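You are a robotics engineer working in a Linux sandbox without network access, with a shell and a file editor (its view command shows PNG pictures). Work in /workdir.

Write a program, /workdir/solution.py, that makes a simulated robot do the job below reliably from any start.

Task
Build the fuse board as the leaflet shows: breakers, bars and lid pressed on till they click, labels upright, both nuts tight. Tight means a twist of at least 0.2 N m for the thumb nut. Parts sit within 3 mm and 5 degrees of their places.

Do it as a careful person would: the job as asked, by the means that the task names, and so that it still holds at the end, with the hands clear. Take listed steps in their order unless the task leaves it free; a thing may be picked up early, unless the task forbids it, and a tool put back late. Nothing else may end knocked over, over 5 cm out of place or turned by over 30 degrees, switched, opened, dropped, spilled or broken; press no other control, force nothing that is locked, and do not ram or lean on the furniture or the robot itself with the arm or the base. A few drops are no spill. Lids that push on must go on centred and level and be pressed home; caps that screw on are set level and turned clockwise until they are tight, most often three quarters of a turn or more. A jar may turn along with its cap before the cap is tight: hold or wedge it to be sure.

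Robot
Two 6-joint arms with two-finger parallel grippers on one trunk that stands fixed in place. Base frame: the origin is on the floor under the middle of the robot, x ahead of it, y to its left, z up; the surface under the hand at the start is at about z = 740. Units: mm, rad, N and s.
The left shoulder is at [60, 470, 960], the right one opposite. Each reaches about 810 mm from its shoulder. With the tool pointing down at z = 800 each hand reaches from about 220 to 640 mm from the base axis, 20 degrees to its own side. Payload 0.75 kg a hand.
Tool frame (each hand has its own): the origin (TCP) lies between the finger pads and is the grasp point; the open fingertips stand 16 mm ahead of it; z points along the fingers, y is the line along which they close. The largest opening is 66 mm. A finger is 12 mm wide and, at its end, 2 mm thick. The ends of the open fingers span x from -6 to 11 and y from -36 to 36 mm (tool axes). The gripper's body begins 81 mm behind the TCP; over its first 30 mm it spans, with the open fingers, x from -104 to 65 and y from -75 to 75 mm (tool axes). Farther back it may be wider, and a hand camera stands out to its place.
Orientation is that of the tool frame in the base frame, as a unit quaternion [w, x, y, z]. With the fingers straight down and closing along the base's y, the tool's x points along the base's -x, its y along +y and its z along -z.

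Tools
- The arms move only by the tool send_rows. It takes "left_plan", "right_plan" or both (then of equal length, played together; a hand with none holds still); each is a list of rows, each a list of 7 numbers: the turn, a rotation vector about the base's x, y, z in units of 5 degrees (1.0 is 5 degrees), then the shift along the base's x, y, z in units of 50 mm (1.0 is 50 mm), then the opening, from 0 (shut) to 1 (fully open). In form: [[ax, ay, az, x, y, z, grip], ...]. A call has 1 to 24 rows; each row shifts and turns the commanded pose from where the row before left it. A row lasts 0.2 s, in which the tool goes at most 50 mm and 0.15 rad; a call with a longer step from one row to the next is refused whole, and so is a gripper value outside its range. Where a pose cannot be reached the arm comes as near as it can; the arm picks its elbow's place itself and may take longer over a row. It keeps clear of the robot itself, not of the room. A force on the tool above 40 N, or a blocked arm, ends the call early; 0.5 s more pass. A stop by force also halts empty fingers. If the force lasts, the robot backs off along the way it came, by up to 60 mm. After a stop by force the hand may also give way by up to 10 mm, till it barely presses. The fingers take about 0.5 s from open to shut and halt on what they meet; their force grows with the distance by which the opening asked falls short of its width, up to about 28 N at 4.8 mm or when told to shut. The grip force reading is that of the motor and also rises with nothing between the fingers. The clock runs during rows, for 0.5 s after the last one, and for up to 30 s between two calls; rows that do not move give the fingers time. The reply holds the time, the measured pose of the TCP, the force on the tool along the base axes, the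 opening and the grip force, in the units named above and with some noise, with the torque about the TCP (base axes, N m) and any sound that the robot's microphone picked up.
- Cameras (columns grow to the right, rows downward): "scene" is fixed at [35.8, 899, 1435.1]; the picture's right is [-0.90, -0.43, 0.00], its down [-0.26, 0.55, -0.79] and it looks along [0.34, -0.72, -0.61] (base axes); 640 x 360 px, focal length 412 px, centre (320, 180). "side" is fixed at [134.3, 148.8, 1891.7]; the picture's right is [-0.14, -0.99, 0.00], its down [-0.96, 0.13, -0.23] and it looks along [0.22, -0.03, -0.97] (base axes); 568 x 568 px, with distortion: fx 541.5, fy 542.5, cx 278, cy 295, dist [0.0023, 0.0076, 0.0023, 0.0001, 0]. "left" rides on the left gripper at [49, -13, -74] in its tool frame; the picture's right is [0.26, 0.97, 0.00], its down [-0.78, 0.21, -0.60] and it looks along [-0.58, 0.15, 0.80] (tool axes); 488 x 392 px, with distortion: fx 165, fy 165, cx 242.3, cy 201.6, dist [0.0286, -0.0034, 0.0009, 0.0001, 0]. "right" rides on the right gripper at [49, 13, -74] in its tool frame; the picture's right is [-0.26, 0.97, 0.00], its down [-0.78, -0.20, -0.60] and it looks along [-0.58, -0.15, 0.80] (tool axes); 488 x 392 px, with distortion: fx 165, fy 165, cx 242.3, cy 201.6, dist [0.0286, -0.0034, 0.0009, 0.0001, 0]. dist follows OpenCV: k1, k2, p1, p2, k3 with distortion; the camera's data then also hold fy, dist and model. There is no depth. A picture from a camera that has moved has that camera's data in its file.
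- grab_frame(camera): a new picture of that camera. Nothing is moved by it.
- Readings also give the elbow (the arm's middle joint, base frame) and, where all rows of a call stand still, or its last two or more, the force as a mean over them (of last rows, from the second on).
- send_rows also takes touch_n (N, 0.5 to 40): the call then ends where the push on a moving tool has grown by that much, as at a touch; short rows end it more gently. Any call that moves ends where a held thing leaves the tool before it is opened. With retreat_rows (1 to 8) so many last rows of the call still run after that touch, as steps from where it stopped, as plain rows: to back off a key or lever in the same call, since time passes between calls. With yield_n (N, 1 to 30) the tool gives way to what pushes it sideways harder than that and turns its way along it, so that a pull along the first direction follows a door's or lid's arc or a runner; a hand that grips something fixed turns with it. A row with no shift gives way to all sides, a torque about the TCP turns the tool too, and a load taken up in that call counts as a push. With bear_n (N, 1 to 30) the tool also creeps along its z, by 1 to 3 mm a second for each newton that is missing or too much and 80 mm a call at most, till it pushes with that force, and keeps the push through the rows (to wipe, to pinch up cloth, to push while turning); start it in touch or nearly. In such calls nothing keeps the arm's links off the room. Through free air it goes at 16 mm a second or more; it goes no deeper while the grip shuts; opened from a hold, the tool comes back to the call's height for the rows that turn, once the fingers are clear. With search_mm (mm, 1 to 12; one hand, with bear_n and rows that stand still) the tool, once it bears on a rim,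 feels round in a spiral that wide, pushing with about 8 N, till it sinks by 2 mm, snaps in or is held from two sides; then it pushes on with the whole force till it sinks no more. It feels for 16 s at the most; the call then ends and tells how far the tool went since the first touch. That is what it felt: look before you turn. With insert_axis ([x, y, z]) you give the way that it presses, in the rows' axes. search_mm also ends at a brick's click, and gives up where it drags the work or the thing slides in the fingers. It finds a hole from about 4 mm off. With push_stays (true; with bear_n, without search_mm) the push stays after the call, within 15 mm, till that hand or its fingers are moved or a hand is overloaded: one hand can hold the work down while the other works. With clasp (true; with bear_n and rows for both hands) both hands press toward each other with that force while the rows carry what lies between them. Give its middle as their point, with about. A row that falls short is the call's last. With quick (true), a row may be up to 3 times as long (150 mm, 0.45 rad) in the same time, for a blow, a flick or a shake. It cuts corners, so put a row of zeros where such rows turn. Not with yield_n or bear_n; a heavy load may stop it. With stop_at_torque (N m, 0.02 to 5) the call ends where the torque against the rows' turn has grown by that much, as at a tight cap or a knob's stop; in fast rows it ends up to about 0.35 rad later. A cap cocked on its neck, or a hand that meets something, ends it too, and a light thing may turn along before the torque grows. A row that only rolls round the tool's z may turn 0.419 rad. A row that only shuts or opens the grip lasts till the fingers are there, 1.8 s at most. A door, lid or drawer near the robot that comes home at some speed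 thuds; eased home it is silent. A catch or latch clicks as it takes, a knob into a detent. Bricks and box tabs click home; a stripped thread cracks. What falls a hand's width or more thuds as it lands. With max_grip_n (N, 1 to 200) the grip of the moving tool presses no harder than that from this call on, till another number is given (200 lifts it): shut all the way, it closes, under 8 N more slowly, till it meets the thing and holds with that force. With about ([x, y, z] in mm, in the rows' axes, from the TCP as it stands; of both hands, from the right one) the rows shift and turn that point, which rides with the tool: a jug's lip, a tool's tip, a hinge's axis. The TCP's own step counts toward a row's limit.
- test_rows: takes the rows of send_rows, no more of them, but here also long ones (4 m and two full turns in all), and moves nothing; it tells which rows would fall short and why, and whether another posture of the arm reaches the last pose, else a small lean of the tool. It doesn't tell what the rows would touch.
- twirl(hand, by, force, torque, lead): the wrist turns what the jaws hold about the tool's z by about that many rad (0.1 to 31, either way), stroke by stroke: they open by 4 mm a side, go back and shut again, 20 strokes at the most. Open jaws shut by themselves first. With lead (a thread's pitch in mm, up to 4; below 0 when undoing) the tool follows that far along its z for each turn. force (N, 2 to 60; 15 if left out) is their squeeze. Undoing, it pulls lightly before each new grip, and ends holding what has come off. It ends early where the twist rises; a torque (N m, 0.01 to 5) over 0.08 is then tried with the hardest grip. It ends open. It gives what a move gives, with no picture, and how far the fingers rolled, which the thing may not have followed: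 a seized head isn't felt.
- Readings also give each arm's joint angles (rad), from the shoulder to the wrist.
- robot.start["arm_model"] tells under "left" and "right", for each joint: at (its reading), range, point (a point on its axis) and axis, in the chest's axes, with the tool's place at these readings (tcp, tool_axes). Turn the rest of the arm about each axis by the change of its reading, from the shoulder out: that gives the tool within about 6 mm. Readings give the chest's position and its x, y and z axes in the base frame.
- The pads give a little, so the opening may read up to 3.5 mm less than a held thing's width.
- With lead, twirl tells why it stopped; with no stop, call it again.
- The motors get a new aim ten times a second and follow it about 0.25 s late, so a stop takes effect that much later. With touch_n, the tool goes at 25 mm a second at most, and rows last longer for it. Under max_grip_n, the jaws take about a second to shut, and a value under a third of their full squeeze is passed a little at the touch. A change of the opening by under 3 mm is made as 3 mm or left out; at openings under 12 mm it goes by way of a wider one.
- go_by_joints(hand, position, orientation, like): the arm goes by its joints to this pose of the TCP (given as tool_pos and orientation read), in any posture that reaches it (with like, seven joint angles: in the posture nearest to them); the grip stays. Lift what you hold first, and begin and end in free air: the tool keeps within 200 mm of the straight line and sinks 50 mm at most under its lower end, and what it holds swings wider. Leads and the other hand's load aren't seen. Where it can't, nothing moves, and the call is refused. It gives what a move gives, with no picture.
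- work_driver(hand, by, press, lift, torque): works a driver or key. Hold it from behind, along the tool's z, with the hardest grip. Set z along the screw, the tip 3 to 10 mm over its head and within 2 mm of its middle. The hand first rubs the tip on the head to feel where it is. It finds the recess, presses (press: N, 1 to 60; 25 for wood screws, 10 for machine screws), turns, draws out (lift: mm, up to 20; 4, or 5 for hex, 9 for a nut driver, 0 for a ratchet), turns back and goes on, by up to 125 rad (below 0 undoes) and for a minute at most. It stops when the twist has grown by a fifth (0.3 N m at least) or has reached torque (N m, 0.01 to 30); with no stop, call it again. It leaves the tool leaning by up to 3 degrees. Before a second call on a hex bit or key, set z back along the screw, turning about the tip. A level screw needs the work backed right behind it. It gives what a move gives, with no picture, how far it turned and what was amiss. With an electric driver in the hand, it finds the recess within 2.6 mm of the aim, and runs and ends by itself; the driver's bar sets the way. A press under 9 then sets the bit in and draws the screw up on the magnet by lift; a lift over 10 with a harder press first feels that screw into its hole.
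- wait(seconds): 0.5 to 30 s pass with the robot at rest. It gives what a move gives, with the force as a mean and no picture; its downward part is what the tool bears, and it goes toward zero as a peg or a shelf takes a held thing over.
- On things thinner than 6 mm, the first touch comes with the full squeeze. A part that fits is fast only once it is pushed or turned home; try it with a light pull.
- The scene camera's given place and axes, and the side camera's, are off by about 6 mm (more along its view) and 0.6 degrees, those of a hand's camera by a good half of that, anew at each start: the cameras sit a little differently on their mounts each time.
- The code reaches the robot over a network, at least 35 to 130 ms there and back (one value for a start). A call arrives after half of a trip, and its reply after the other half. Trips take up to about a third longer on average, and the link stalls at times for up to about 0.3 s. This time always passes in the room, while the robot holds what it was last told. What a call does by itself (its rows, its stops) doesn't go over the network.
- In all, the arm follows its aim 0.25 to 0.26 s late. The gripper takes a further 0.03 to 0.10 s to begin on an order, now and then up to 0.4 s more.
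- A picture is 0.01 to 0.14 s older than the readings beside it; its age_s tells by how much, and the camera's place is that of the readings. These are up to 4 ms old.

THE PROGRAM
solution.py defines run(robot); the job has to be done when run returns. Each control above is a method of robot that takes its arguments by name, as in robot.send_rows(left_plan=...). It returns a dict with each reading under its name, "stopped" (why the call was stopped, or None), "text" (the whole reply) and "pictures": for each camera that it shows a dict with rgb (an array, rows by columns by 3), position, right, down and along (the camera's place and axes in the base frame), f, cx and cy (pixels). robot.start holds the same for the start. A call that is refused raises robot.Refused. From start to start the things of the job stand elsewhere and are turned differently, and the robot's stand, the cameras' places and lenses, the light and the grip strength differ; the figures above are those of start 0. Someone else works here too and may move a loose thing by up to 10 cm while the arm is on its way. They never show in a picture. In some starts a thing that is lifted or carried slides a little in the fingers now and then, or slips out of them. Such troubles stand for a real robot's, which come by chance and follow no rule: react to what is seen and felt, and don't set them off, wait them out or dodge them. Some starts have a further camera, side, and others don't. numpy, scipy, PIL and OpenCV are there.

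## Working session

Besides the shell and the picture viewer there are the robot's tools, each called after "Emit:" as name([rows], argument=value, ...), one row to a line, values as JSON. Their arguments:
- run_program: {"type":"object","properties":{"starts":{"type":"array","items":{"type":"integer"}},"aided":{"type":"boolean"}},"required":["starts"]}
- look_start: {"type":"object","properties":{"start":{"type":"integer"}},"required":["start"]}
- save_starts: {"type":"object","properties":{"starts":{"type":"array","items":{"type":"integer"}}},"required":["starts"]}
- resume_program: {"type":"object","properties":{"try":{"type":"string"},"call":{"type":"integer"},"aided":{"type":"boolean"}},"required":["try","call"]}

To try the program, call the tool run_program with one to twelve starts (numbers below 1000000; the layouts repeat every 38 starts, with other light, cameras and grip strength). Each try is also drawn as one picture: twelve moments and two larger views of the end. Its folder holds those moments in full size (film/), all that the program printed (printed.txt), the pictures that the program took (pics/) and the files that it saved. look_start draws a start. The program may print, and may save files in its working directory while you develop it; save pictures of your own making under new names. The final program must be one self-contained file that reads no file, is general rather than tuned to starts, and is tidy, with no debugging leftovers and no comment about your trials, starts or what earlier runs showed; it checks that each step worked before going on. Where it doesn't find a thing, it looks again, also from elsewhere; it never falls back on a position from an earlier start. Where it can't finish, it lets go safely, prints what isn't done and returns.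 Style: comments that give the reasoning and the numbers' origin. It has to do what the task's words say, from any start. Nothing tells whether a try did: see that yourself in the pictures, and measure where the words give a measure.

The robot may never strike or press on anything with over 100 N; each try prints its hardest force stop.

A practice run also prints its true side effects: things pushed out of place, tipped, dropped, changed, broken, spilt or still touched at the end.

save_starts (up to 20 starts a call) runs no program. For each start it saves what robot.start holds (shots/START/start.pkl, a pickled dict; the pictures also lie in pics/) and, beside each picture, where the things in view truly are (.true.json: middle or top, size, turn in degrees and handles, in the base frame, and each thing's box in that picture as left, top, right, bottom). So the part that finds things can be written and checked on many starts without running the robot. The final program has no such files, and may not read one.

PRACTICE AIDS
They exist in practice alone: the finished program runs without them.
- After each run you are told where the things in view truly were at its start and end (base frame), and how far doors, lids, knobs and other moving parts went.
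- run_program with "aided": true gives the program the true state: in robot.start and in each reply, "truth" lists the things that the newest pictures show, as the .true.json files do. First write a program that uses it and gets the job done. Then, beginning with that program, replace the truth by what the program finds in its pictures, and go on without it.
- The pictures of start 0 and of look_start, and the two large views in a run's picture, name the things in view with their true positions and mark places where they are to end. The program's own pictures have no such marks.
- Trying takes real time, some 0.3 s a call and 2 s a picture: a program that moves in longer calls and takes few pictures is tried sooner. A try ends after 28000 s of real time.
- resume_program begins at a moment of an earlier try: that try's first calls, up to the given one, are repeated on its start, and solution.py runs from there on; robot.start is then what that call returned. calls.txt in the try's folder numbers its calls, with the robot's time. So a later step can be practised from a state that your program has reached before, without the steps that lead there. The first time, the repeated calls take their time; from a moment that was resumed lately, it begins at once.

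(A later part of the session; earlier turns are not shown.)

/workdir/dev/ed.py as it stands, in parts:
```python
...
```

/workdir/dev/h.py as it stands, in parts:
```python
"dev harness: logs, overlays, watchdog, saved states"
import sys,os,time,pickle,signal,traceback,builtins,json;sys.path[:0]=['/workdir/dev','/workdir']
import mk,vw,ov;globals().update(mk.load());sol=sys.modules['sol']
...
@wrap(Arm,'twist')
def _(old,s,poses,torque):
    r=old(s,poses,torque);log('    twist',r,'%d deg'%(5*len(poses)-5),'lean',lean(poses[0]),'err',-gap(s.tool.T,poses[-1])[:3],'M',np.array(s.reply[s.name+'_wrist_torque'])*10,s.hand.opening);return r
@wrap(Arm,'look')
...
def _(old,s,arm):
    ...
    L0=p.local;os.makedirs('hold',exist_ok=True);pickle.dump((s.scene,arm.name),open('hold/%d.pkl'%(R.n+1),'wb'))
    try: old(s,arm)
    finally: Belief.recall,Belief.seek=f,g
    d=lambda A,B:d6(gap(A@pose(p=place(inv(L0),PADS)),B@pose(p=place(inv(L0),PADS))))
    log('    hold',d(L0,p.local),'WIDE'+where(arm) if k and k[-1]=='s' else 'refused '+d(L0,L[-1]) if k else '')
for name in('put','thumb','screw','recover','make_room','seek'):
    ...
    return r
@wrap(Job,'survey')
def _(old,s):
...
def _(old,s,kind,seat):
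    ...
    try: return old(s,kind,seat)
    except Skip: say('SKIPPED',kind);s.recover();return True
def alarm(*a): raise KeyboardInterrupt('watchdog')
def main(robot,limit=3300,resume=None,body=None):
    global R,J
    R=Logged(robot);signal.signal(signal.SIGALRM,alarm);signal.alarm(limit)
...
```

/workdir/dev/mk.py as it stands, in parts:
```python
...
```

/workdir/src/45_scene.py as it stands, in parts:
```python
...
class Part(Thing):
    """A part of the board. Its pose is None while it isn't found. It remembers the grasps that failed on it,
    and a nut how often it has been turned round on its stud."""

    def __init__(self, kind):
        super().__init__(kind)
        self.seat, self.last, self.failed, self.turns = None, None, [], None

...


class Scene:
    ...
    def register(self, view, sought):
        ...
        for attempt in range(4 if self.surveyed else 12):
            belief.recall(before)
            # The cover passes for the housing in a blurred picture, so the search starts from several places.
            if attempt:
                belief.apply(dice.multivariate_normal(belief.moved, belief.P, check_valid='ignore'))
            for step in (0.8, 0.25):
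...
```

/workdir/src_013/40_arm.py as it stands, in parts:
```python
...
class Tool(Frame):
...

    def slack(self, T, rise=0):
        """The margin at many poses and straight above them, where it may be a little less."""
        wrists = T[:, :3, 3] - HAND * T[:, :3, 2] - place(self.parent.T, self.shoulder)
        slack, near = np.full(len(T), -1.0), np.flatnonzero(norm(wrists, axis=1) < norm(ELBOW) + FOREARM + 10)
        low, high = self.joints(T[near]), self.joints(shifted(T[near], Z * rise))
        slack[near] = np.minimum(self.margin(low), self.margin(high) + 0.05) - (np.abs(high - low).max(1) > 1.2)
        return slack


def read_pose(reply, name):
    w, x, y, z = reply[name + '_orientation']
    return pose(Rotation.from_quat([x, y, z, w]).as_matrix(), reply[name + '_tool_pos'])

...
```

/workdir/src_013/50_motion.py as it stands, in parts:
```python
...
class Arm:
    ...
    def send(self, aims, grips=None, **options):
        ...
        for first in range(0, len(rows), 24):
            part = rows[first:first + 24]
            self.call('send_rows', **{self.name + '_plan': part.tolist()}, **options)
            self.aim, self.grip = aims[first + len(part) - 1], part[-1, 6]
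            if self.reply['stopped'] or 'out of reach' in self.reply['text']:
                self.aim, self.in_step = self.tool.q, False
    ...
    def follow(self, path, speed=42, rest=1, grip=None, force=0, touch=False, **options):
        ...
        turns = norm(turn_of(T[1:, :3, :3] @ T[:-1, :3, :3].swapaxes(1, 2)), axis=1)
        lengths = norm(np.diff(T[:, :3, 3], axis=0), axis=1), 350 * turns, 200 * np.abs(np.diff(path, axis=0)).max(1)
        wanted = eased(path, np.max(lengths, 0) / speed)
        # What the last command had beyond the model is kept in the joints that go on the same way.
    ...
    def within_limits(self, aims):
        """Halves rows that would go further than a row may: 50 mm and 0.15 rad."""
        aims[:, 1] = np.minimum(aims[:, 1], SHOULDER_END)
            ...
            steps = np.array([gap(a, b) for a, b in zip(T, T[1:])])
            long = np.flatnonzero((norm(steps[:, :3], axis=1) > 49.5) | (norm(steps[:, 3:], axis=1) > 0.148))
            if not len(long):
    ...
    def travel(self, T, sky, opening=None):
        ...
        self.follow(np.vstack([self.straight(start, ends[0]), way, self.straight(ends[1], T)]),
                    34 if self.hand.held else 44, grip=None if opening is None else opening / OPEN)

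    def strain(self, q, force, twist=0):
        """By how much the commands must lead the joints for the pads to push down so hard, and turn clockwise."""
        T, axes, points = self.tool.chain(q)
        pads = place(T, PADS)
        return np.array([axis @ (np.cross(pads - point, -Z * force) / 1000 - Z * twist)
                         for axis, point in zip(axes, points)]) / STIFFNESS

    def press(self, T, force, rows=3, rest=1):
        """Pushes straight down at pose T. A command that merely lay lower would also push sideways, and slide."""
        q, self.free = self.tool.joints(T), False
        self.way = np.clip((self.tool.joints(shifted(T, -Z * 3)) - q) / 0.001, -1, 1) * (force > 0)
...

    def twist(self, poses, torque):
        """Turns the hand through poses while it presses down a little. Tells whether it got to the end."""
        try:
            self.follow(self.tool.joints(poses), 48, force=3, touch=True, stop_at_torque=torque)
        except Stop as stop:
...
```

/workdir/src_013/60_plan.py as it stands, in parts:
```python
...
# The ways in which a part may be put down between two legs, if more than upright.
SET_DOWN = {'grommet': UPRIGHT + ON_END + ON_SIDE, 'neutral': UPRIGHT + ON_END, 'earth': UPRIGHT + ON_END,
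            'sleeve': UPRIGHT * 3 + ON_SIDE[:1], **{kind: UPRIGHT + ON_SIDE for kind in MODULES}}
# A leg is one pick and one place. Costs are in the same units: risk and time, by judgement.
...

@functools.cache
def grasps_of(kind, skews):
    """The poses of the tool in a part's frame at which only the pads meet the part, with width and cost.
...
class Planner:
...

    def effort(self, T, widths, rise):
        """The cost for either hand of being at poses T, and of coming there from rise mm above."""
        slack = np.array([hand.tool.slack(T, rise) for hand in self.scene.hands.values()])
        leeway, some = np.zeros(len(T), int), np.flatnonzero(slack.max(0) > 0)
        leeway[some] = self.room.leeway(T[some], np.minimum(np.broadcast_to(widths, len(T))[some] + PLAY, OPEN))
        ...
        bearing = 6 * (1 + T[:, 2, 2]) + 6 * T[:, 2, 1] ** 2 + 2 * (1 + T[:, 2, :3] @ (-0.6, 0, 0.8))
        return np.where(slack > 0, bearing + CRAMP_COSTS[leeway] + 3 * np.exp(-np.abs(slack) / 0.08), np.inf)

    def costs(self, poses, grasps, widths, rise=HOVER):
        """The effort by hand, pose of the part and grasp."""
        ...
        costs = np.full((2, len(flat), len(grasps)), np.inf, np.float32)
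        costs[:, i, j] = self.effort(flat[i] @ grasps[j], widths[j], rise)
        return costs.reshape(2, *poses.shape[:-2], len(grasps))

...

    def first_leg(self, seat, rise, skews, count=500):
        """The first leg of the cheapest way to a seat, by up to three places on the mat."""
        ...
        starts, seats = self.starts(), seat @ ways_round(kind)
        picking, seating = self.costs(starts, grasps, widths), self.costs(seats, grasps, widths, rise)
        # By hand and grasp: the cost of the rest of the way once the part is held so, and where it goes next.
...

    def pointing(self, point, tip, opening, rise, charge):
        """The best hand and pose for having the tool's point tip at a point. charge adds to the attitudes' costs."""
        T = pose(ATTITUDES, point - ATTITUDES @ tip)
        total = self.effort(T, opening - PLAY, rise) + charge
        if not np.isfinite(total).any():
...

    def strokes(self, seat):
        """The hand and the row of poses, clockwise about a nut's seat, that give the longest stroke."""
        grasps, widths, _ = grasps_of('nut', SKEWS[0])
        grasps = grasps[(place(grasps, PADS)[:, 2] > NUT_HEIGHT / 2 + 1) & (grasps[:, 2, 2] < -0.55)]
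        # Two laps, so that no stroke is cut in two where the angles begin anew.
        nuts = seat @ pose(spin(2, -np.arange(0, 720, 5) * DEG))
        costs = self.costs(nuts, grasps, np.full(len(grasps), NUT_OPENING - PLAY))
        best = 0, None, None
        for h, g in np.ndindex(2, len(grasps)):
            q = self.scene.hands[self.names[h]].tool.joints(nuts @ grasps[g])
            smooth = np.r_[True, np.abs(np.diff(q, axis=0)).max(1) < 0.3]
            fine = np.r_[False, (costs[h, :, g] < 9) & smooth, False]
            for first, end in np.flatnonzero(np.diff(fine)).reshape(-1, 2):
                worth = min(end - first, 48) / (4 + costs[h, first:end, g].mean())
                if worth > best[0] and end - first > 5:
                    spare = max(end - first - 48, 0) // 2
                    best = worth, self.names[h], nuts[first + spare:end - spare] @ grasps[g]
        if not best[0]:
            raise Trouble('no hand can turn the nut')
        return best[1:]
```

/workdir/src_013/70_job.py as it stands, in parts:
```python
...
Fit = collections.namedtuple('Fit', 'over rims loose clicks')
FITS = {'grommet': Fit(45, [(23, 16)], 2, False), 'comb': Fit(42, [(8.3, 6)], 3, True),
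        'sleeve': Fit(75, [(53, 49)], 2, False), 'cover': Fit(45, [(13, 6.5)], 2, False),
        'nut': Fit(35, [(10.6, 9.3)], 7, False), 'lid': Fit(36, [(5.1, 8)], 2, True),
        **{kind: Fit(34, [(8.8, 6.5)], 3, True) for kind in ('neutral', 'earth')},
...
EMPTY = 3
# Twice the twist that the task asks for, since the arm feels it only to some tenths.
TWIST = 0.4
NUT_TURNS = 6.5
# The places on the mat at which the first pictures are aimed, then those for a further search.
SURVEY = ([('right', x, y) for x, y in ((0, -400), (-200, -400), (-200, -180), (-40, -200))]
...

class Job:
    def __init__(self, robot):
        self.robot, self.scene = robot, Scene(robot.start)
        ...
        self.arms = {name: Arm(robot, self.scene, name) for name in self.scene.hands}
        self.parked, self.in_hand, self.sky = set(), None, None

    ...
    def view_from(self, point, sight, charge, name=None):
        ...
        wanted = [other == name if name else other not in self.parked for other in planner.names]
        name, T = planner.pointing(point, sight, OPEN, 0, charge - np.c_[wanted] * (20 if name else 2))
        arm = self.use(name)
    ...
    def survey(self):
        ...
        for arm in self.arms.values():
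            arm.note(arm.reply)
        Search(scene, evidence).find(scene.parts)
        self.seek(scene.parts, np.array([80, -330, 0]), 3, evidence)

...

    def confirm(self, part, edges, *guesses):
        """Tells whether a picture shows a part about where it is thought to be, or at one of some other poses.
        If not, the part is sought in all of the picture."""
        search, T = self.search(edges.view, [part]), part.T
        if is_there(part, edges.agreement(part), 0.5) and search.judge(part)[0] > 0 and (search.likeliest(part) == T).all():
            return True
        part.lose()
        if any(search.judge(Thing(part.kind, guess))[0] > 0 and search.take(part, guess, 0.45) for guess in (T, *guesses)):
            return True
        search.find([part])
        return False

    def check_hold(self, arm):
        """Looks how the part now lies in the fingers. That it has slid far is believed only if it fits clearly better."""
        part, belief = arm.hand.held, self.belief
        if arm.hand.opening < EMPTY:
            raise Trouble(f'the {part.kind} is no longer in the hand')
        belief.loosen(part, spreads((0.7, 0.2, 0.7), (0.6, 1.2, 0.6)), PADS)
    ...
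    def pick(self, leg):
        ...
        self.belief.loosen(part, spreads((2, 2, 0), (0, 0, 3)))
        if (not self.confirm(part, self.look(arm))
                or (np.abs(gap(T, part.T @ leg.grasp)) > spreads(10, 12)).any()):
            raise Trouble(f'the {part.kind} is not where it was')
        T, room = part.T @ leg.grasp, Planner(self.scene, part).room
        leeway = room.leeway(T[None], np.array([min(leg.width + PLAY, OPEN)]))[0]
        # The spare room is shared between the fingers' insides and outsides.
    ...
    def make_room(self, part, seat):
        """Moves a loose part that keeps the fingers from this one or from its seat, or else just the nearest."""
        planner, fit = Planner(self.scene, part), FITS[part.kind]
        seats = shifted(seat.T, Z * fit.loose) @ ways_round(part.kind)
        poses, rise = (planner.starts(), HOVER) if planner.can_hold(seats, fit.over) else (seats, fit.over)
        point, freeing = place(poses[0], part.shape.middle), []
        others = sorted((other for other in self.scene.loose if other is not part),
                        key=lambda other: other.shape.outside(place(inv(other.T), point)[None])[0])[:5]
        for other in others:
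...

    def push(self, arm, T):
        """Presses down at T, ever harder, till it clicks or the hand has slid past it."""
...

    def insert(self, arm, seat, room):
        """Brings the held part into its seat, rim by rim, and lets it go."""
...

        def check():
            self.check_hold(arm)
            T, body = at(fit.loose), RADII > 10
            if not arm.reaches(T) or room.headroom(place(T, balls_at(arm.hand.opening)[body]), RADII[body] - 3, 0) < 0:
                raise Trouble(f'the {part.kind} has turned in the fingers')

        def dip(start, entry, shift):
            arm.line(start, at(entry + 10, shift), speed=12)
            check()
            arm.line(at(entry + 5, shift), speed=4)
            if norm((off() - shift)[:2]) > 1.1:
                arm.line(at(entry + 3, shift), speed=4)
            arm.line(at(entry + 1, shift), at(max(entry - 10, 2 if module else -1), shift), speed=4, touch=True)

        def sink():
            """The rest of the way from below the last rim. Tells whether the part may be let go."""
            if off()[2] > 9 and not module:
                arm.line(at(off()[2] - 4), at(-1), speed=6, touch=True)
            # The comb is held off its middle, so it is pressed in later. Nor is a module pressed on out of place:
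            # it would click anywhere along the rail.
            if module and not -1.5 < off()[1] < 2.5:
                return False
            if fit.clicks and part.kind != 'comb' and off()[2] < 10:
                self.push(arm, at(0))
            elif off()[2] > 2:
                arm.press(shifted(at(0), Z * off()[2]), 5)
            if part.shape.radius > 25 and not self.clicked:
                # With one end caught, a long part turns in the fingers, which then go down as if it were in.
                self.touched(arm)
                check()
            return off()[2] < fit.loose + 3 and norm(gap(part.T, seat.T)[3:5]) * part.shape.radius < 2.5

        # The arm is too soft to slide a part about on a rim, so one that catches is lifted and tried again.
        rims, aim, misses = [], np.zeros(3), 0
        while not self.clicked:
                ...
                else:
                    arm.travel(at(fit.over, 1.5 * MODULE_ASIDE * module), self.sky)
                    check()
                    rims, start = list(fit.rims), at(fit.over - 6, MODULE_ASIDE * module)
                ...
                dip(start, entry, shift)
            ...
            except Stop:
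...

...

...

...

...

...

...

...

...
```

```bash
cd /workdir; cat > /tmp/ed2.py <<'EOF'
import sys;sys.path.insert(0,'/workdir/dev')
from ed import *
# ---- arm
cut('40_arm','''    def slack(self, T, rise=0):''','''def read_pose''','''    def slack(self, T, rise=0):
        """The margin at many poses and straight above them, where it may be a little less; and a cost for pushing
        there. The commands for a push lie further out, where a stretched elbow or shoulder has no range left."""
        wrists = T[:, :3, 3] - HAND * T[:, :3, 2] - place(self.parent.T, self.shoulder)
        (slack, weak), near = np.full((2, len(T)), -1.0), norm(wrists, axis=1) < norm(ELBOW) + FOREARM + 10
        low, high = self.joints(T[near]), self.joints(shifted(T[near], Z * rise))
        slack[near] = np.minimum(self.margin(low), self.margin(high) + 0.05) - (np.abs(high - low).max(1) > 1.2)
        weak[near] = 12 * np.maximum(1.05 - low[:, 2], 0) + 40 * np.maximum(low[:, 1] - 1.12, 0)
        return slack, weak


''')
# ---- motion
sub('50_motion','''            part = rows[first:first + 24]
            self.call('send_rows', **{self.name + '_plan': part.tolist()}, **options)
''','''            part = rows[first:first + 24]
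            quick = bool(norm(part[:, :3], axis=1).max() * 5 * DEG > 0.148)
            self.call('send_rows', **{self.name + '_plan': part.tolist()}, quick=quick, **options)
''')
sub('50_motion','''        lengths = norm(np.diff(T[:, :3, 3], axis=0), axis=1), 350 * turns, 200 * np.abs(np.diff(path, axis=0)).max(1)
''','''        shifts, tilts = (norm(np.diff(T[:, :3, k], axis=0), axis=1) for k in (3, 2))
        # Turns count as so many mm a rad. The light last joint may go fastest.
        lengths = shifts, 350 * tilts, 165 * turns, np.abs(np.diff(path, axis=0) * (260, 260, 260, 200, 200, 150)).max(1)
''')
sub('50_motion','''"""Halves rows that would go further than a row may: 50 mm and 0.15 rad."""''','''"""Halves rows that would go further than a row may: 50 mm, and 0.45 rad if it is quick."""''')
sub('50_motion','(norm(steps[:, 3:], axis=1) > 0.148))','(norm(steps[:, 3:], axis=1) > 0.44))')
sub('50_motion','''grip=None if opening is None else opening / OPEN)

    def strain(self, q, force, twist=0):
        """By how much the commands must lead the joints for the pads to push down so hard, and turn clockwise."""
        T, axes, points = self.tool.chain(q)
        pads = place(T, PADS)
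        return np.array([axis @ (np.cross(pads - point, -Z * force) / 1000 - Z * twist)
                         for axis, point in zip(axes, points)]) / STIFFNESS
''','''grip=None if opening is None else opening / OPEN)
        # Friction alone seldom leaves the hand this far off: the command may not be what it is thought to be.
        if norm(gap(self.tool.T, T)[:3]) > 6:
            self.bias /= 2
            with contextlib.suppress(Trouble):
                self.sync()

    def strain(self, q, force):
        """By how much the commands must lead the joints for the pads to push down so hard."""
        T, axes, points = self.tool.chain(q)
        return dot(np.array(axes), np.cross(place(T, PADS) - points, -Z * force)) / 1000 / STIFFNESS
''')
sub('50_motion','''    def twist(self, poses, torque):''','''    def twist(self, poses, speed, torque):''')
sub('50_motion','''self.follow(self.tool.joints(poses), 48, force=3,''','''self.follow(self.tool.joints(poses), speed, force=4,''')
# ---- plan
sub('60_plan',"'grommet': UPRIGHT + ON_END + ON_SIDE, 'neutral': UPRIGHT + ON_END, 'earth': UPRIGHT + ON_END,\n            'sleeve': UPRIGHT * 3 + ON_SIDE[:1],","'grommet': UPRIGHT + ON_END + ON_SIDE + ON_BACK, 'neutral': UPRIGHT + ON_END, 'earth': UPRIGHT + ON_END,\n            'sleeve': UPRIGHT * 3 + ON_SIDE[:1],")
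sub('60_plan','''@functools.cache
''','''def nearest_alike(kind, T, other):
    """Of the poses in which a part is just as it is at T, the one that is least turned from another."""
    if kind not in ROUND:
        return min(T @ ways_round(kind), key=lambda T: norm(gap(T, other)[3:]))
    T = T if T[:3, 2] @ other[:3, 2] > 0 else T @ overturned(kind)
    R = T[:3, :3].T @ other[:3, :3]
    return T @ pose(spin(2, np.arctan2(R[1, 0] - R[0, 1], R[0, 0] + R[1, 1])))


@functools.cache
''')
sub('60_plan','''    def effort(self, T, widths, rise):
        """The cost for either hand of being at poses T, and of coming there from rise mm above."""
        slack = np.array([hand.tool.slack(T, rise) for hand in self.scene.hands.values()])
''','''    def effort(self, T, widths, rise, pushing):
        """The cost for either hand of being at poses T, of coming there from rise mm above, and of pushing there."""
        slack, weak = np.stack([hand.tool.slack(T, rise) for hand in self.scene.hands.values()], 1)
''')
sub('60_plan','''        return np.where(slack > 0, bearing + CRAMP_COSTS[leeway] + 3 * np.exp(-np.abs(slack) / 0.08), np.inf)

    def costs(self, poses, grasps, widths, rise=HOVER):''','''        posture = 3 * np.exp(-np.abs(slack) / 0.08) + pushing * weak
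        return np.where(slack > 0, bearing + CRAMP_COSTS[leeway] + posture, np.inf)

    def costs(self, poses, grasps, widths, rise=HOVER, pushing=0):''')
sub('60_plan','widths[j], rise)\n        return costs','widths[j], rise, pushing)\n        return costs')
sub('60_plan','def first_leg(self, seat, rise, skews, count=500):','def first_leg(self, seat, rise, pushing, skews, count=500):')
sub('60_plan','self.costs(seats, grasps, widths, rise)','self.costs(seats, grasps, widths, rise, pushing)')
sub('60_plan','def pointing(self, point, tip, opening, rise, charge):','def pointing(self, point, tip, opening, charge, rise=0, pushing=0):')
sub('60_plan','self.effort(T, opening - PLAY, rise) + charge','self.effort(T, opening - PLAY, rise, pushing) + charge')
cut('60_plan','''    def strokes(self, seat):''',None,'''    def strokes(self, seat):
        """The hand and the row of poses, clockwise about a nut's seat, that give the longest stroke. It is best to
        stand on the nut's axis and only roll; where that is out of reach, the hand leans and swings on a cone."""
        leans = np.array([0, 15, -15, 22, -22, 30, -30, 37, -37, 45, -45])
        R = spin(1, leans * DEG) @ DOWN
        grasps = pose(R, Z * 11.5 - R @ (PADS * Z))
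        # Two laps, so that no stroke is cut in two where the angles begin anew.
        nuts = seat @ pose(spin(2, -np.arange(0, 720, 5) * DEG))
        costs = self.costs(nuts, grasps, np.full(len(grasps), NUT_OPENING - PLAY))
        best = 0, None, None
        for h, g in np.ndindex(2, len(grasps)):
            q = self.scene.hands[self.names[h]].tool.joints(nuts @ grasps[g])
            smooth = np.r_[True, np.abs(np.diff(q, axis=0)).max(1) < 0.3]
            fine = np.r_[False, (costs[h, :, g] < 9) & smooth, False]
            for first, end in np.flatnonzero(np.diff(fine)).reshape(-1, 2):
                length = min(end - first, 34 if g else 56)
                worth = length / (4 + costs[h, first:end, g].mean())
                if worth > best[0] and length > 5:
                    first += (end - first - length) // 2
                    best = worth, self.names[h], nuts[first:first + length] @ grasps[g]
        if not best[0]:
            raise Trouble('no hand can turn the nut')
        return best[1:]
''')
sub('45_scene','''    """A part of the board. Its pose is None while it isn't found. It remembers the grasps that failed on it,
    and a nut how often it has been turned round on its stud."""''','''    """A part of the board. Its pose is None while it isn't found. It remembers the grasps that failed on it,
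    a nut how often it has been turned round on its stud, and a grommet how often it was found upside down."""''')
sub('45_scene','self.seat, self.last, self.failed, self.turns = None, None, [], None','self.seat, self.last, self.failed, self.turns, self.upsets = None, None, [], None, 0')
# ---- job
f='70_job'
sub(f,"'comb': Fit(42, [(8.3, 6)], 3, True)","'comb': Fit(42, [(8.3, 6)], 6, True)")
sub(f,"'nut': Fit(35, [(10.6, 9.3)], 7, False)","'nut': Fit(35, [(10.6, 9.6)], 7, False)")
sub(f,'''# Twice the twist that the task asks for, since the arm feels it only to some tenths.
TWIST = 0.4
NUT_TURNS = 6.5
''','''# A free nut takes up to 0.1 N m and the pads slip on a tight one at about 0.4. The hand stops a moment after it
# feels this twist, so it always tightens till they slip. That is about 6.5 turns from where the thread begins.
TWIST, NUT_TURNS, PITCH = 0.22, 6.5, 1.2
''')
sub(f,'''class Job:
''','''def groove_shade(view, grommet):
    """How bright the middle of a grommet's top is beside its flanges: 1.05 or more, but 0.85 in the groove that
    only its underside has."""
    strips = np.array([[(x, y, 22.4) for y in range(-8, 9)] for x in (-4.2, 0, 4.2)])
    left, middle, right = view.read(view.project(place(grommet.T, strips))).mean(2)
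    return np.median(2 * (middle + 0.5) / (left + right + 1))


def misfit(part, seat):
    """How far a part is from its seat: across and upward in mm, and in degrees."""
    shift = part.middle - place(seat.T, part.shape.middle)
    return norm(shift[:2]), shift[2], norm(gap(nearest_alike(part.kind, part.T, seat.T), seat.T)[3:]) / DEG


class Job:
''')
sub(f,"self.parked, self.in_hand, self.sky = set(), None, None","self.parked, self.in_hand, self.sky, self.chances = set(), None, None, 0")
sub(f,"planner.pointing(point, sight, OPEN, 0, charge - np.c_[wanted] * (20 if name else 2))","planner.pointing(point, sight, OPEN, charge - np.c_[wanted] * (20 if name else 2))")
sub(f,'''            arm.note(arm.reply)
        Search''','''            arm.note(arm.reply)
        scene.surveyed = True
        Search''')
cut(f,'''    def confirm(self, part, edges, *guesses):''','''    def check_hold''','''    def confirm(self, part, edges, *guesses):
        """Seeks a part in a picture: where it is thought to be, then at some other poses, then all over."""
        search, T, before = self.search(edges.view, [part]), part.T, self.belief.memory()
        share, (gain, area, _, _) = edge_share(part, edges.agreement(part)), search.judge(part)
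        plausible = gain > 0 and (search.likeliest(part) == T).all()
        if plausible and share > 0.5:
            return
        # With its paint there but few of its edges, it stays where it is unless it fits clearly better elsewhere.
        least = share + 0.08 if plausible and gain > 0.25 * area and share > 0.25 else 0
        part.lose()
        if not any(search.judge(Thing(part.kind, guess))[0] > 0 and search.take(part, guess, max(least, 0.45))
                   for guess in (T, *guesses)):
            search.find([part], sorted({max(bar, least) for bar in BARS}, reverse=True))
        if least and part.local is None:
            self.belief.recall(before)

''')
sub(f,'''                belief.recall(before)

    def touched''','''                belief.recall(before)
        return edges.view

    def touched''')
sub(f,'''        if (not self.confirm(part, self.look(arm))
                or (np.abs(gap(T, part.T @ leg.grasp)) > spreads(10, 12)).any()):
            raise''','''        self.confirm(part, self.look(arm))
        if part.local is not None:
            part.local = nearest_alike(part.kind, part.T, leg.start)
        if part.local is None or (np.abs(gap(T, part.T @ leg.grasp)) > spreads(10, 12)).any():
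            raise''')
sub(f,'''        """Moves a loose part that keeps the fingers from this one or from its seat, or else just the nearest."""
        planner, fit''','''        """Moves a loose part that keeps the fingers from this one or from its seat, or else just the nearest."""
        T = part.T
        self.belief.loosen(part, spreads(2, 3))
        self.confirm(part, self.look(self.view_of(part.middle, dice.uniform(0, 7))))
        if part.local is None or norm(gap(T, nearest_alike(part.kind, part.T, T)) / spreads(4, 8)) > 1:
            raise Trouble(f'the {part.kind} is not where it was')
        planner, fit''')
cut(f,'''    def push(self, arm, T):''','''    def insert''','''    def push(self, arm, T, forces=PUSHES):
        """Presses down at T, ever harder, till it clicks, the hand has slid past it or the arm can do no more."""
        self.touched(arm)
        for force in forces:
            height = (arm.tool.T - T)[2, 3]
            if self.clicked or height < -4 or arm.load > 33 or arm.aim[1] >= SHOULDER_END:
                break
            arm.press(shifted(T, Z * height), force)

''')
cut(f,'''        def check():''','''        def dip''','''        def check():
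            view = self.check_hold(arm)
            T, body = at(fit.loose), RADII > 10
            if not arm.reaches(T) or room.headroom(place(T, balls_at(arm.hand.opening)[body]), RADII[body] - 3, 0) < 0:
                raise Trouble(f'the {part.kind} has turned in the fingers')
            return view

        def line_up():
            """Comes over the seat, as high as the arm reaches. Returns where the way down begins."""
            aside = MODULE_ASIDE * module
            height = next((h for h in range(fit.over, int(fit.rims[0][0]) + 18, -4) if arm.reaches(at(h, 1.5 * aside))),
                          fit.rims[0][0] + 18)
            arm.travel(at(height, 1.5 * aside), self.sky)
            view = check()
            # Should the light mislead, the grommet is turned back, since it has to look darker each time.
            if part.kind == 'grommet' and groove_shade(view, part) < 0.95 - 0.13 * part.upsets:
                part.local, part.upsets = part.local @ overturned('grommet'), part.upsets + 1
                raise Trouble('the grommet is upside down')
            return at(height - 8, aside)

''')
sub(f,'''            # The comb is held off its middle, so it is pressed in later. Nor is a module pressed on out of place:
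            # it would click anywhere along the rail.
            if module and not -1.5 < off()[1] < 2.5:
                return False
            if fit.clicks and part.kind != 'comb' and off()[2] < 10:
                self.push(arm, at(0))
            elif off()[2] > 2:
                arm.press(shifted(at(0), Z * off()[2]), 5)
''','''            if module and not -1.5 < off()[1] < 2.5:
                return False
            # The comb is held off its middle, so it is pressed in later, as is what overloaded the arm before.
            if fit.clicks and part.kind != 'comb' and off()[2] < 10 and not overloaded:
                self.push(arm, at(0))
            elif off()[2] > 2:
                arm.press(shifted(at(0), Z * off()[2]), 5)
            # A module that goes down without a click has slid out of its slot along the rail.
            if module and not self.clicked and off()[2] < 1.5 and abs(off()[1]) > 1.2:
                return False
''')
sub(f,"return off()[2] < fit.loose + 3 and norm(","return off()[2] < max(fit.loose + 1.5, 6.5 * module, 5) and norm(")
sub(f,"rims, aim, misses = [], np.zeros(3), 0","rims, aim, misses, overloaded = [], np.zeros(3), 0, False")
sub(f,'''                    arm.travel(at(fit.over, 1.5 * MODULE_ASIDE * module), self.sky)
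                    check()
                    rims, start = list(fit.rims), at(fit.over - 6, MODULE_ASIDE * module)
''','''                    rims, start = list(fit.rims), line_up()
''')
sub(f,"rims, misses = [], misses + 5","rims, misses, overloaded = [], misses + 5, True")
sub(f,"planner.pointing(place(part.T, top) + Z * 5, FINGERTIP, 0, 30, 0)","planner.pointing(place(part.T, top) + Z * 5, FINGERTIP, 0, 0, rise=30, pushing=2)")
sub(f,"self.push(arm, shifted(part.T @ grasp, -Z * 5))","self.push(arm, shifted(part.T @ grasp, -Z * 5), PUSHES if FITS[part.kind].clicks else PUSHES[:1])")
cut(f,'''    def misfit(self, part, seat):''','''    # ------------------------------------------------------------ the steps''','''    def lies_in(self, arm, part, seat):
        """Looks whether a part that was let go is over its seat and below the rim."""
        self.confirm(part, self.look(arm), shifted(seat.T, Z * FITS[part.kind].loose))
        if part.local is None:
            raise Trouble(f'the {part.kind} is not to be seen at its seat')
        if misfit(part, seat)[1] > (9.5 if part.kind == 'nut' else 1):
            # A picture from above tells little of heights.
            self.belief.loosen(part, spreads((0, 0, 1.5), 0))
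            self.look(self.view_aslant(part.middle, arm.name))
        across, up, turn = misfit(part, seat)
        return across < 4.5 and turn < 14 and up < FITS[part.kind].rims[-1][1] + 1.5

    def bout(self, arm, nut, stroke):
        """Turns a nut by about two turns, stroke by stroke. Returns how far the last stroke got if the twist ended it."""
        begun, reached = nut.turns, 0
        while nut.turns < begun + 1.9:
            poses = stroke()
            if reached:
                arm.jaws(NUT_OPENING)
                arm.follow(arm.tool.joints(poses[reached::-1]), 44, rest=0)
            arm.jaws(0)
            if abs(arm.hand.opening - 25) > 3:
                raise Trouble('the fingers missed the nut')
            # A stroke that may meet the stop is slow, and short enough for one call: each call feels the twist anew.
            quick = nut.turns < NUT_TURNS - 1.6 and np.ptp(poses[:, :3, 2], axis=0).max() < 0.05
            poses = poses if quick else poses[:34]
            through = arm.twist(poses, 44 if quick else 24, TWIST + 0.1 * (nut.turns < NUT_TURNS - 1.6))
            reached = norm(arm.tool.joints(poses) - arm.tool.q, axis=1).argmin()
            turned = reached * 5 / 360
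            nut.local, nut.turns = shifted(nut.local, -Z * PITCH * turned * (nut.turns < NUT_TURNS)), nut.turns + turned
            if not through or not reached:
                return turned
        return None

    def screw(self, nut, seat):
        """Turns a nut down on its stud, with a look before each bout. Tells whether it is tight."""
        planner, stops = Planner(self.scene, nut), 0
        name, poses = planner.strokes(seat.T)
        arm, poses = self.use(name), inv(seat.T) @ poses

        def stroke():
            return shifted(seat.T @ poses, Z * np.clip(misfit(nut, seat)[1], 0, 8))

        # It is tight when the twist has stopped the hand twice, the second time at once.
        while stops < 2 and nut.turns < NUT_TURNS + 3:
            arm.travel(arm.above(stroke()[0], planner.room, 25), self.sky, NUT_OPENING)
            self.touched(arm)
            self.belief.loosen(nut, spreads((0.3, 0.3, 0.7), 0))
            if self.search(self.look(arm).view, [nut]).judge(nut)[0] < -CLEAR_GAIN and nut.turns < 4:
                nut.local, nut.parent, nut.turns = None, self.scene.bench, None
                raise Trouble('the nut has fallen off its stud')
            arm.line(shifted(stroke()[0], Z * 15), stroke()[0], speed=12)
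            try:
                turned = self.bout(arm, nut, stroke)
            finally:
                arm.jaws(NUT_OPENING)
                arm.line(shifted(arm.tool.T, Z * 28), speed=14)
            stops = 0 if turned is None else 1 if turned > 0.12 else stops + 1
        if stops > 1 and nut.turns > NUT_TURNS - 0.7:
            return True
        # The count and the twist disagree. A nut that is down although it still turns has slipped in the pads.
        self.belief.loosen(nut, spreads((0, 0, 4), 0))
        self.look(self.view_aslant(nut.middle, name))
        up = misfit(nut, seat)[1]
        if up > 6 and not stops:
            # It has not caught the thread.
            nut.local, nut.parent, nut.turns = nut.T, self.scene.bench, None
            self.belief.admit(nut, spreads(2, 3))
        elif up > 1.5:
            nut.turns = NUT_TURNS - up / PITCH
        return up <= 1.5

    def finish(self, arm, part, seat):
        """Checks a part that was let go at its seat, and does what is left to do. Tells whether it is home."""
        for presses in range(3):
            if self.clicked or not self.lies_in(arm, part, seat):
                return self.clicked
            across, up, turn = misfit(part, seat)
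            if part.kind == 'nut':
                # From now on it is only turned: to pull at it would lift the housing.
                part.local, part.parent, part.turns = shifted(seat.local, Z * 7.5), self.housing, 0
                self.belief.admit(part, spreads((0.3, 0.3, 1), 0.5))
                return self.screw(part, seat)
            down = up < (1.8 if part.kind == 'grommet' else 2.5) and turn < min(5, 3 / part.shape.radius / DEG)
            if down and not FITS[part.kind].clicks:
                return True
            # What a press has not helped is taken out again. The cover is open where the thumb would press.
            if presses == (2 if FITS[part.kind].clicks and not down else 1) or part.kind in ('cover', 'sleeve'):
                break
            arm = self.thumb(part)
        if part.kind == 'grommet' and 1.8 < up < 5:
            # Its groove is 3 mm deep, so it stands on its head.
            part.local = part.T @ overturned('grommet')
        return False

''')
sub(f,'''            leg = min((Planner(self.scene, part).first_leg(shifted(seat.T, Z * fit.loose), fit.over, skews)
                       for part in parts), key=lambda leg: leg.cost)''','''            leg = min((Planner(self.scene, part).first_leg(shifted(seat.T, Z * fit.loose), fit.over, fit.clicks, skews)
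                       for part in parts), key=lambda leg: leg.cost)''')
sub(f,'''            return self.screw(parts[0], seat)
        leg =''','''            return self.screw(parts[0], seat)
        if self.chances and misfit(parts[0], seat)[0] < 10:
            # It was left at its seat when something went wrong, and may only need a press.
            chances, self.chances = self.chances, self.chances - 1
            home = self.finish(self.view_of(parts[0].middle, chances * 2), parts[0], seat)
            self.chances = 0
            return home
        leg =''')
sub(f,'''        seat = Frame(min(seat.local @ ways_round(part.kind), key=lambda T: norm(gap(T, leg.goal)[3:])), self.housing)
        self.insert(arm, seat, room)
        return self.finish(arm, part, seat)
''','''        seat = Frame(nearest_alike(part.kind, seat.local, inv(self.housing.T) @ leg.goal), self.housing)
        self.chances = 2
        self.insert(arm, seat, room)
        home, self.chances = self.finish(arm, part, seat), 0
        return home
''')
sub(f,'''        self.in_hand = None
        for arm in self.arms.values():
            arm.clicks = 0''','''        self.in_hand, self.chances = None, 0
        for arm in self.arms.values():
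            arm.clicks = 0''')
g='/workdir/dev/h.py'
sub(g,'''def _(old,s,poses,torque):
    r=old(s,poses,torque);log('    twist',r,''','''def _(old,s,poses,speed,torque):
    r=old(s,poses,speed,torque);log('    twist',r,speed,'%.2f'%J.in_hand.turns,'F',s.reply[s.name+'_contact_force'],''')
sub(g,"    try: old(s,arm)\n    finally: Belief.recall","    try: v=old(s,arm)\n    finally: Belief.recall")
sub(g,"else 'refused '+d(L0,L[-1]) if k else '')","else 'refused '+d(L0,L[-1]) if k else '','shade %.2f'%groove_shade(v,p) if p.kind=='grommet' else '');return v")
sub(g,"    except Skip: say('SKIPPED',kind);s.recover();return True","""    except Skip:
        say('SKIPPED',kind);s.recover();p=s.in_hand
        if p and p.local is not None and misfit(p,seat)[0]<6: p.local,p.parent,p.seat=seat.local,s.housing,seat
        return True""")
sub(g,"@wrap(Job,'survey')","""@wrap(Scene,'register')
def _(old,s,view,sought):
    B,H=s.base.T,s.housing.T;r=old(s,view,sought)
    if s.surveyed: log('    register',len(sought),s.mat in sought,'%.2f'%r,d6(gap(B,s.base.T)),d6(gap(H,s.housing.T)))
    return r
@wrap(Arm,'sync')
def _(old,s):
    T=s.tool.T;old(s);log('    sync',s.name[0],gap(T,s.tool.T)[:3])
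@wrap(Job,'survey')""")
EOF
./py /tmp/ed2.py; cat dev/mock.py | head -90
```

```text
"kinematic mock: python mock.py layout [faults]"
import sys,os;sys.path.insert(0,'/workdir/dev')
from h import *
import h,lib0
class Mock:
    class Refused(Exception): pass
    def __init__(s,n,faults):
        s.S=Scene(lib0.load(n));F=pickle.load(open(f'/workdir/dev/found{n}.pkl','rb'));s.S.base.local=F[-1][1];s.faults=faults;s.rng=np.random.default_rng(n)
        for p,(k,T) in zip(s.S.parts,F): p.local,p.parent=T,s.S.bench;p.home=False;p.turn=0
        st=lib0.load(n);s.cam=st['pictures'];s.t=0;s.arm={};s.drawn={k:hd.mount.local for k,hd in s.S.hands.items()}
        for k,hd in s.S.hands.items():
            a=s.arm[k]=Arm(type('r',(),{'start':st}),s.S,k);a.tool.offset=s.rng.normal(0,.015,6)
        s.start={**s.reply(),'pictures':{k:s.pic(k) for k in s.arm}}
    def reply(s,text='',stopped=None):
        r=dict(t=s.t,text=text,stopped=stopped)
        for k,a in s.arm.items(): T=a.tool.chain(a.tool.q)[0];r.update({k+'_tool_pos':T[:3,3],k+'_orientation':np.roll(Rotation.from_matrix(T[:3,:3]).as_quat(),1),k+'_joint angles':np.insert(a.tool.q,2,0),k+'_opening':a.hand.opening,k+'_contact_force':[0,0,0],k+'_wrist_torque':[0,0,0],k+'_grasp_force':0})
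        return r
    def pic(s,k):
        hd=s.arm[k].hand;p=dict(s.cam[k]);C=hd.tool.chain(hd.tool.q)[0]@s.drawn[k]
        p.update(position=C[:3,3],right=C[:3,0],down=C[:3,1],along=C[:3,2]);v=View(p,hd.mount,np.ones(3),hd.fingers())
        p['rgb']=(cv2.GaussianBlur(v.render(s.S.things,1)[3].astype(np.float32),(0,0),.6)+s.rng.normal(0,1,(392,488,3))).clip(0,255).astype(np.uint8);return p
    def grab_frame(s,camera): return {**s.reply(),'pictures':{camera:s.pic(camera)}}
    def go_by_joints(s,hand,position,orientation,like):
        a=s.arm[hand];a.aim=np.delete(like,2);s.step(a);return s.reply()
    def seat_of(s,p):
        for k,T in SEATS:
            if k==p.kind and norm((p.middle-place(T,p.shape.middle))[:2])<(8 if k=='nut' else 3): return T
    def step(s,a):
        c=a.aim-a.sag(a.tool.q);before=a.tool.T;a.tool.q=np.clip(a.tool.q,c-FRICTION,c+FRICTION);p=a.hand.held;pen=0
        if p is None and a.hand.opening<3:
            for o in s.S.loose:
                if s.seat_of(o) is not None and norm((o.middle-place(a.tool.T,FINGERTIP))[:2])<12: p=o;pen=place(o.T,(0,0,NOSE_TOP if o.kind in MODULES else 2*o.shape.middle[2]))[2]-place(a.tool.T,FINGERTIP)[2]
        elif p:
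            T=s.seat_of(p);low=place(p.T,p.shape.hull)[:,2].min()
            floor=-8 if T is None else T[2,3]+(max(7-p.turn/6.28,0) if p.kind=='nut' else 3*(FITS[p.kind].clicks and not p.home))
            pen=floor-low
            if T is None and low<0 and place(before@p.local,p.shape.hull)[:,2].min()>-1: pen=-low
            if T is not None and p.kind=='nut' and pen>-1: p.turn-=gap(before,a.tool.T)[5]
            if p.turn>7*6.28: p.turn=7*6.28;s.stop='the torque grew'
        if pen>0:
            T=shifted(a.tool.T,Z*pen)
            if getattr(s,'touch',0) or pen>3:
                T=pose(T[:3,:3],np.r_[place(before,PADS)[:2]-(T[:3,:3]@PADS)[:2],T[2,3]]) if p.kind=='nut' else before
            a.tool.q=a.tool.joints(T)
            if pen>12 and FITS[p.kind].clicks and not p.home and s.seat_of(p) is not None: p.home=True;s.text='heard: snap';a.tool.q=a.tool.joints(shifted(a.tool.T,-Z*3))
        s.touch=pen>0
    def drop(s,a,wild=False):
        p=a.hand.held;T=s.seat_of(p);p.local,p.parent,a.hand.held=p.T,s.S.bench,None
        if wild: p.local=pose(rot(s.rng.normal(size=3)),(-170,s.rng.uniform(-300,300),20));T=None
        if T is None or p.T[2,3]>T[2,3]+12: p.local=Relief(s.S.fixed).settle(p.shape,RESTS[p.kind]+MISHAPS[p.kind]+SET_DOWN.get(p.kind,[])+(ON_BACK+ON_SIDE if p.kind in('grommet','nut','sleeve') else []),p.T[None])[0]
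        else: p.local=pose(rot(Z*gap(np.eye(4),p.T)[5]),np.r_[T[:2,3],p.T[2,3] if p.kind=='nut' else T[2,3]])
    def send_rows(s,left_plan=None,right_plan=None,**k):
        a=s.arm['left' if left_plan else 'right'];s.text,s.stop='',None;rows=np.array(left_plan or right_plan)
        assert len(rows)<25 and norm(rows[:,3:6],axis=1).max()<=1 and norm(rows[:,:3],axis=1).max()*5*DEG<=.15 and 0<=rows[:,6].min()<=rows[:,6].max()<=1
        for r in rows:
            a.aim=a.tool.solve(nudged(a.tool.chain(a.aim)[0],np.r_[r[3:6]*50,r[:3]*5*DEG]));s.step(a);s.t+=.2;want=r[6]*66
            if a.hand.held and want>a.hand.opening: s.drop(a)
            if not a.hand.held and want<a.hand.opening:
                for p in s.S.loose:
                    ys=np.arange(-a.hand.opening/2,a.hand.opening/2,.2);hit=ys[p.shape.outside(place(inv(p.T)@a.tool.T,PADS+np.outer(ys,Y)+X))<1.2]
                    if len(hit) and np.ptp(hit)>want+2.4: a.hand.held,a.hand.opening=p,np.ptp(hit)-2.4;p.local,p.parent=shifted(inv(a.tool.T)@p.T,-Y*(hit[0]+hit[-1])/2),a.tool
            if not a.hand.held: a.hand.opening=want
            if s.faults and a.hand.held and norm(r[3:6])>.5 and s.rng.random()<.012*s.faults: s.drop(a,True);s.stop='the held thing left the tool'
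            if s.faults and not a.hand.held and norm(r[3:6])>.5 and s.rng.random()<.006*s.faults and h.J.in_hand and h.J.in_hand.local is not None:
                p=min(s.S.loose,key=lambda p:norm(p.middle-h.J.in_hand.middle));T=shifted(p.T,np.r_[s.rng.normal(0,30,2),0])
                if Room([t for t in s.S.things if t is not p]).headroom(place(T,p.shape.skin)*(1,1,0),0,5)==0: p.local=T;log('MOCK moved',p.kind,p.middle)
            if s.stop: a.aim=a.tool.q.copy();break
        return s.reply(s.text,s.stop)
if __name__=='__main__':
    n=int(sys.argv[1]);d=f'/tmp/mock{n}';os.system(f'rm -rf {d}');os.makedirs(d);os.chdir(d)
    main(Mock(n,float(sys.argv[2]) if len(sys.argv)>2 else 0),int(sys.argv[3]) if len(sys.argv)>3 else 550)
```

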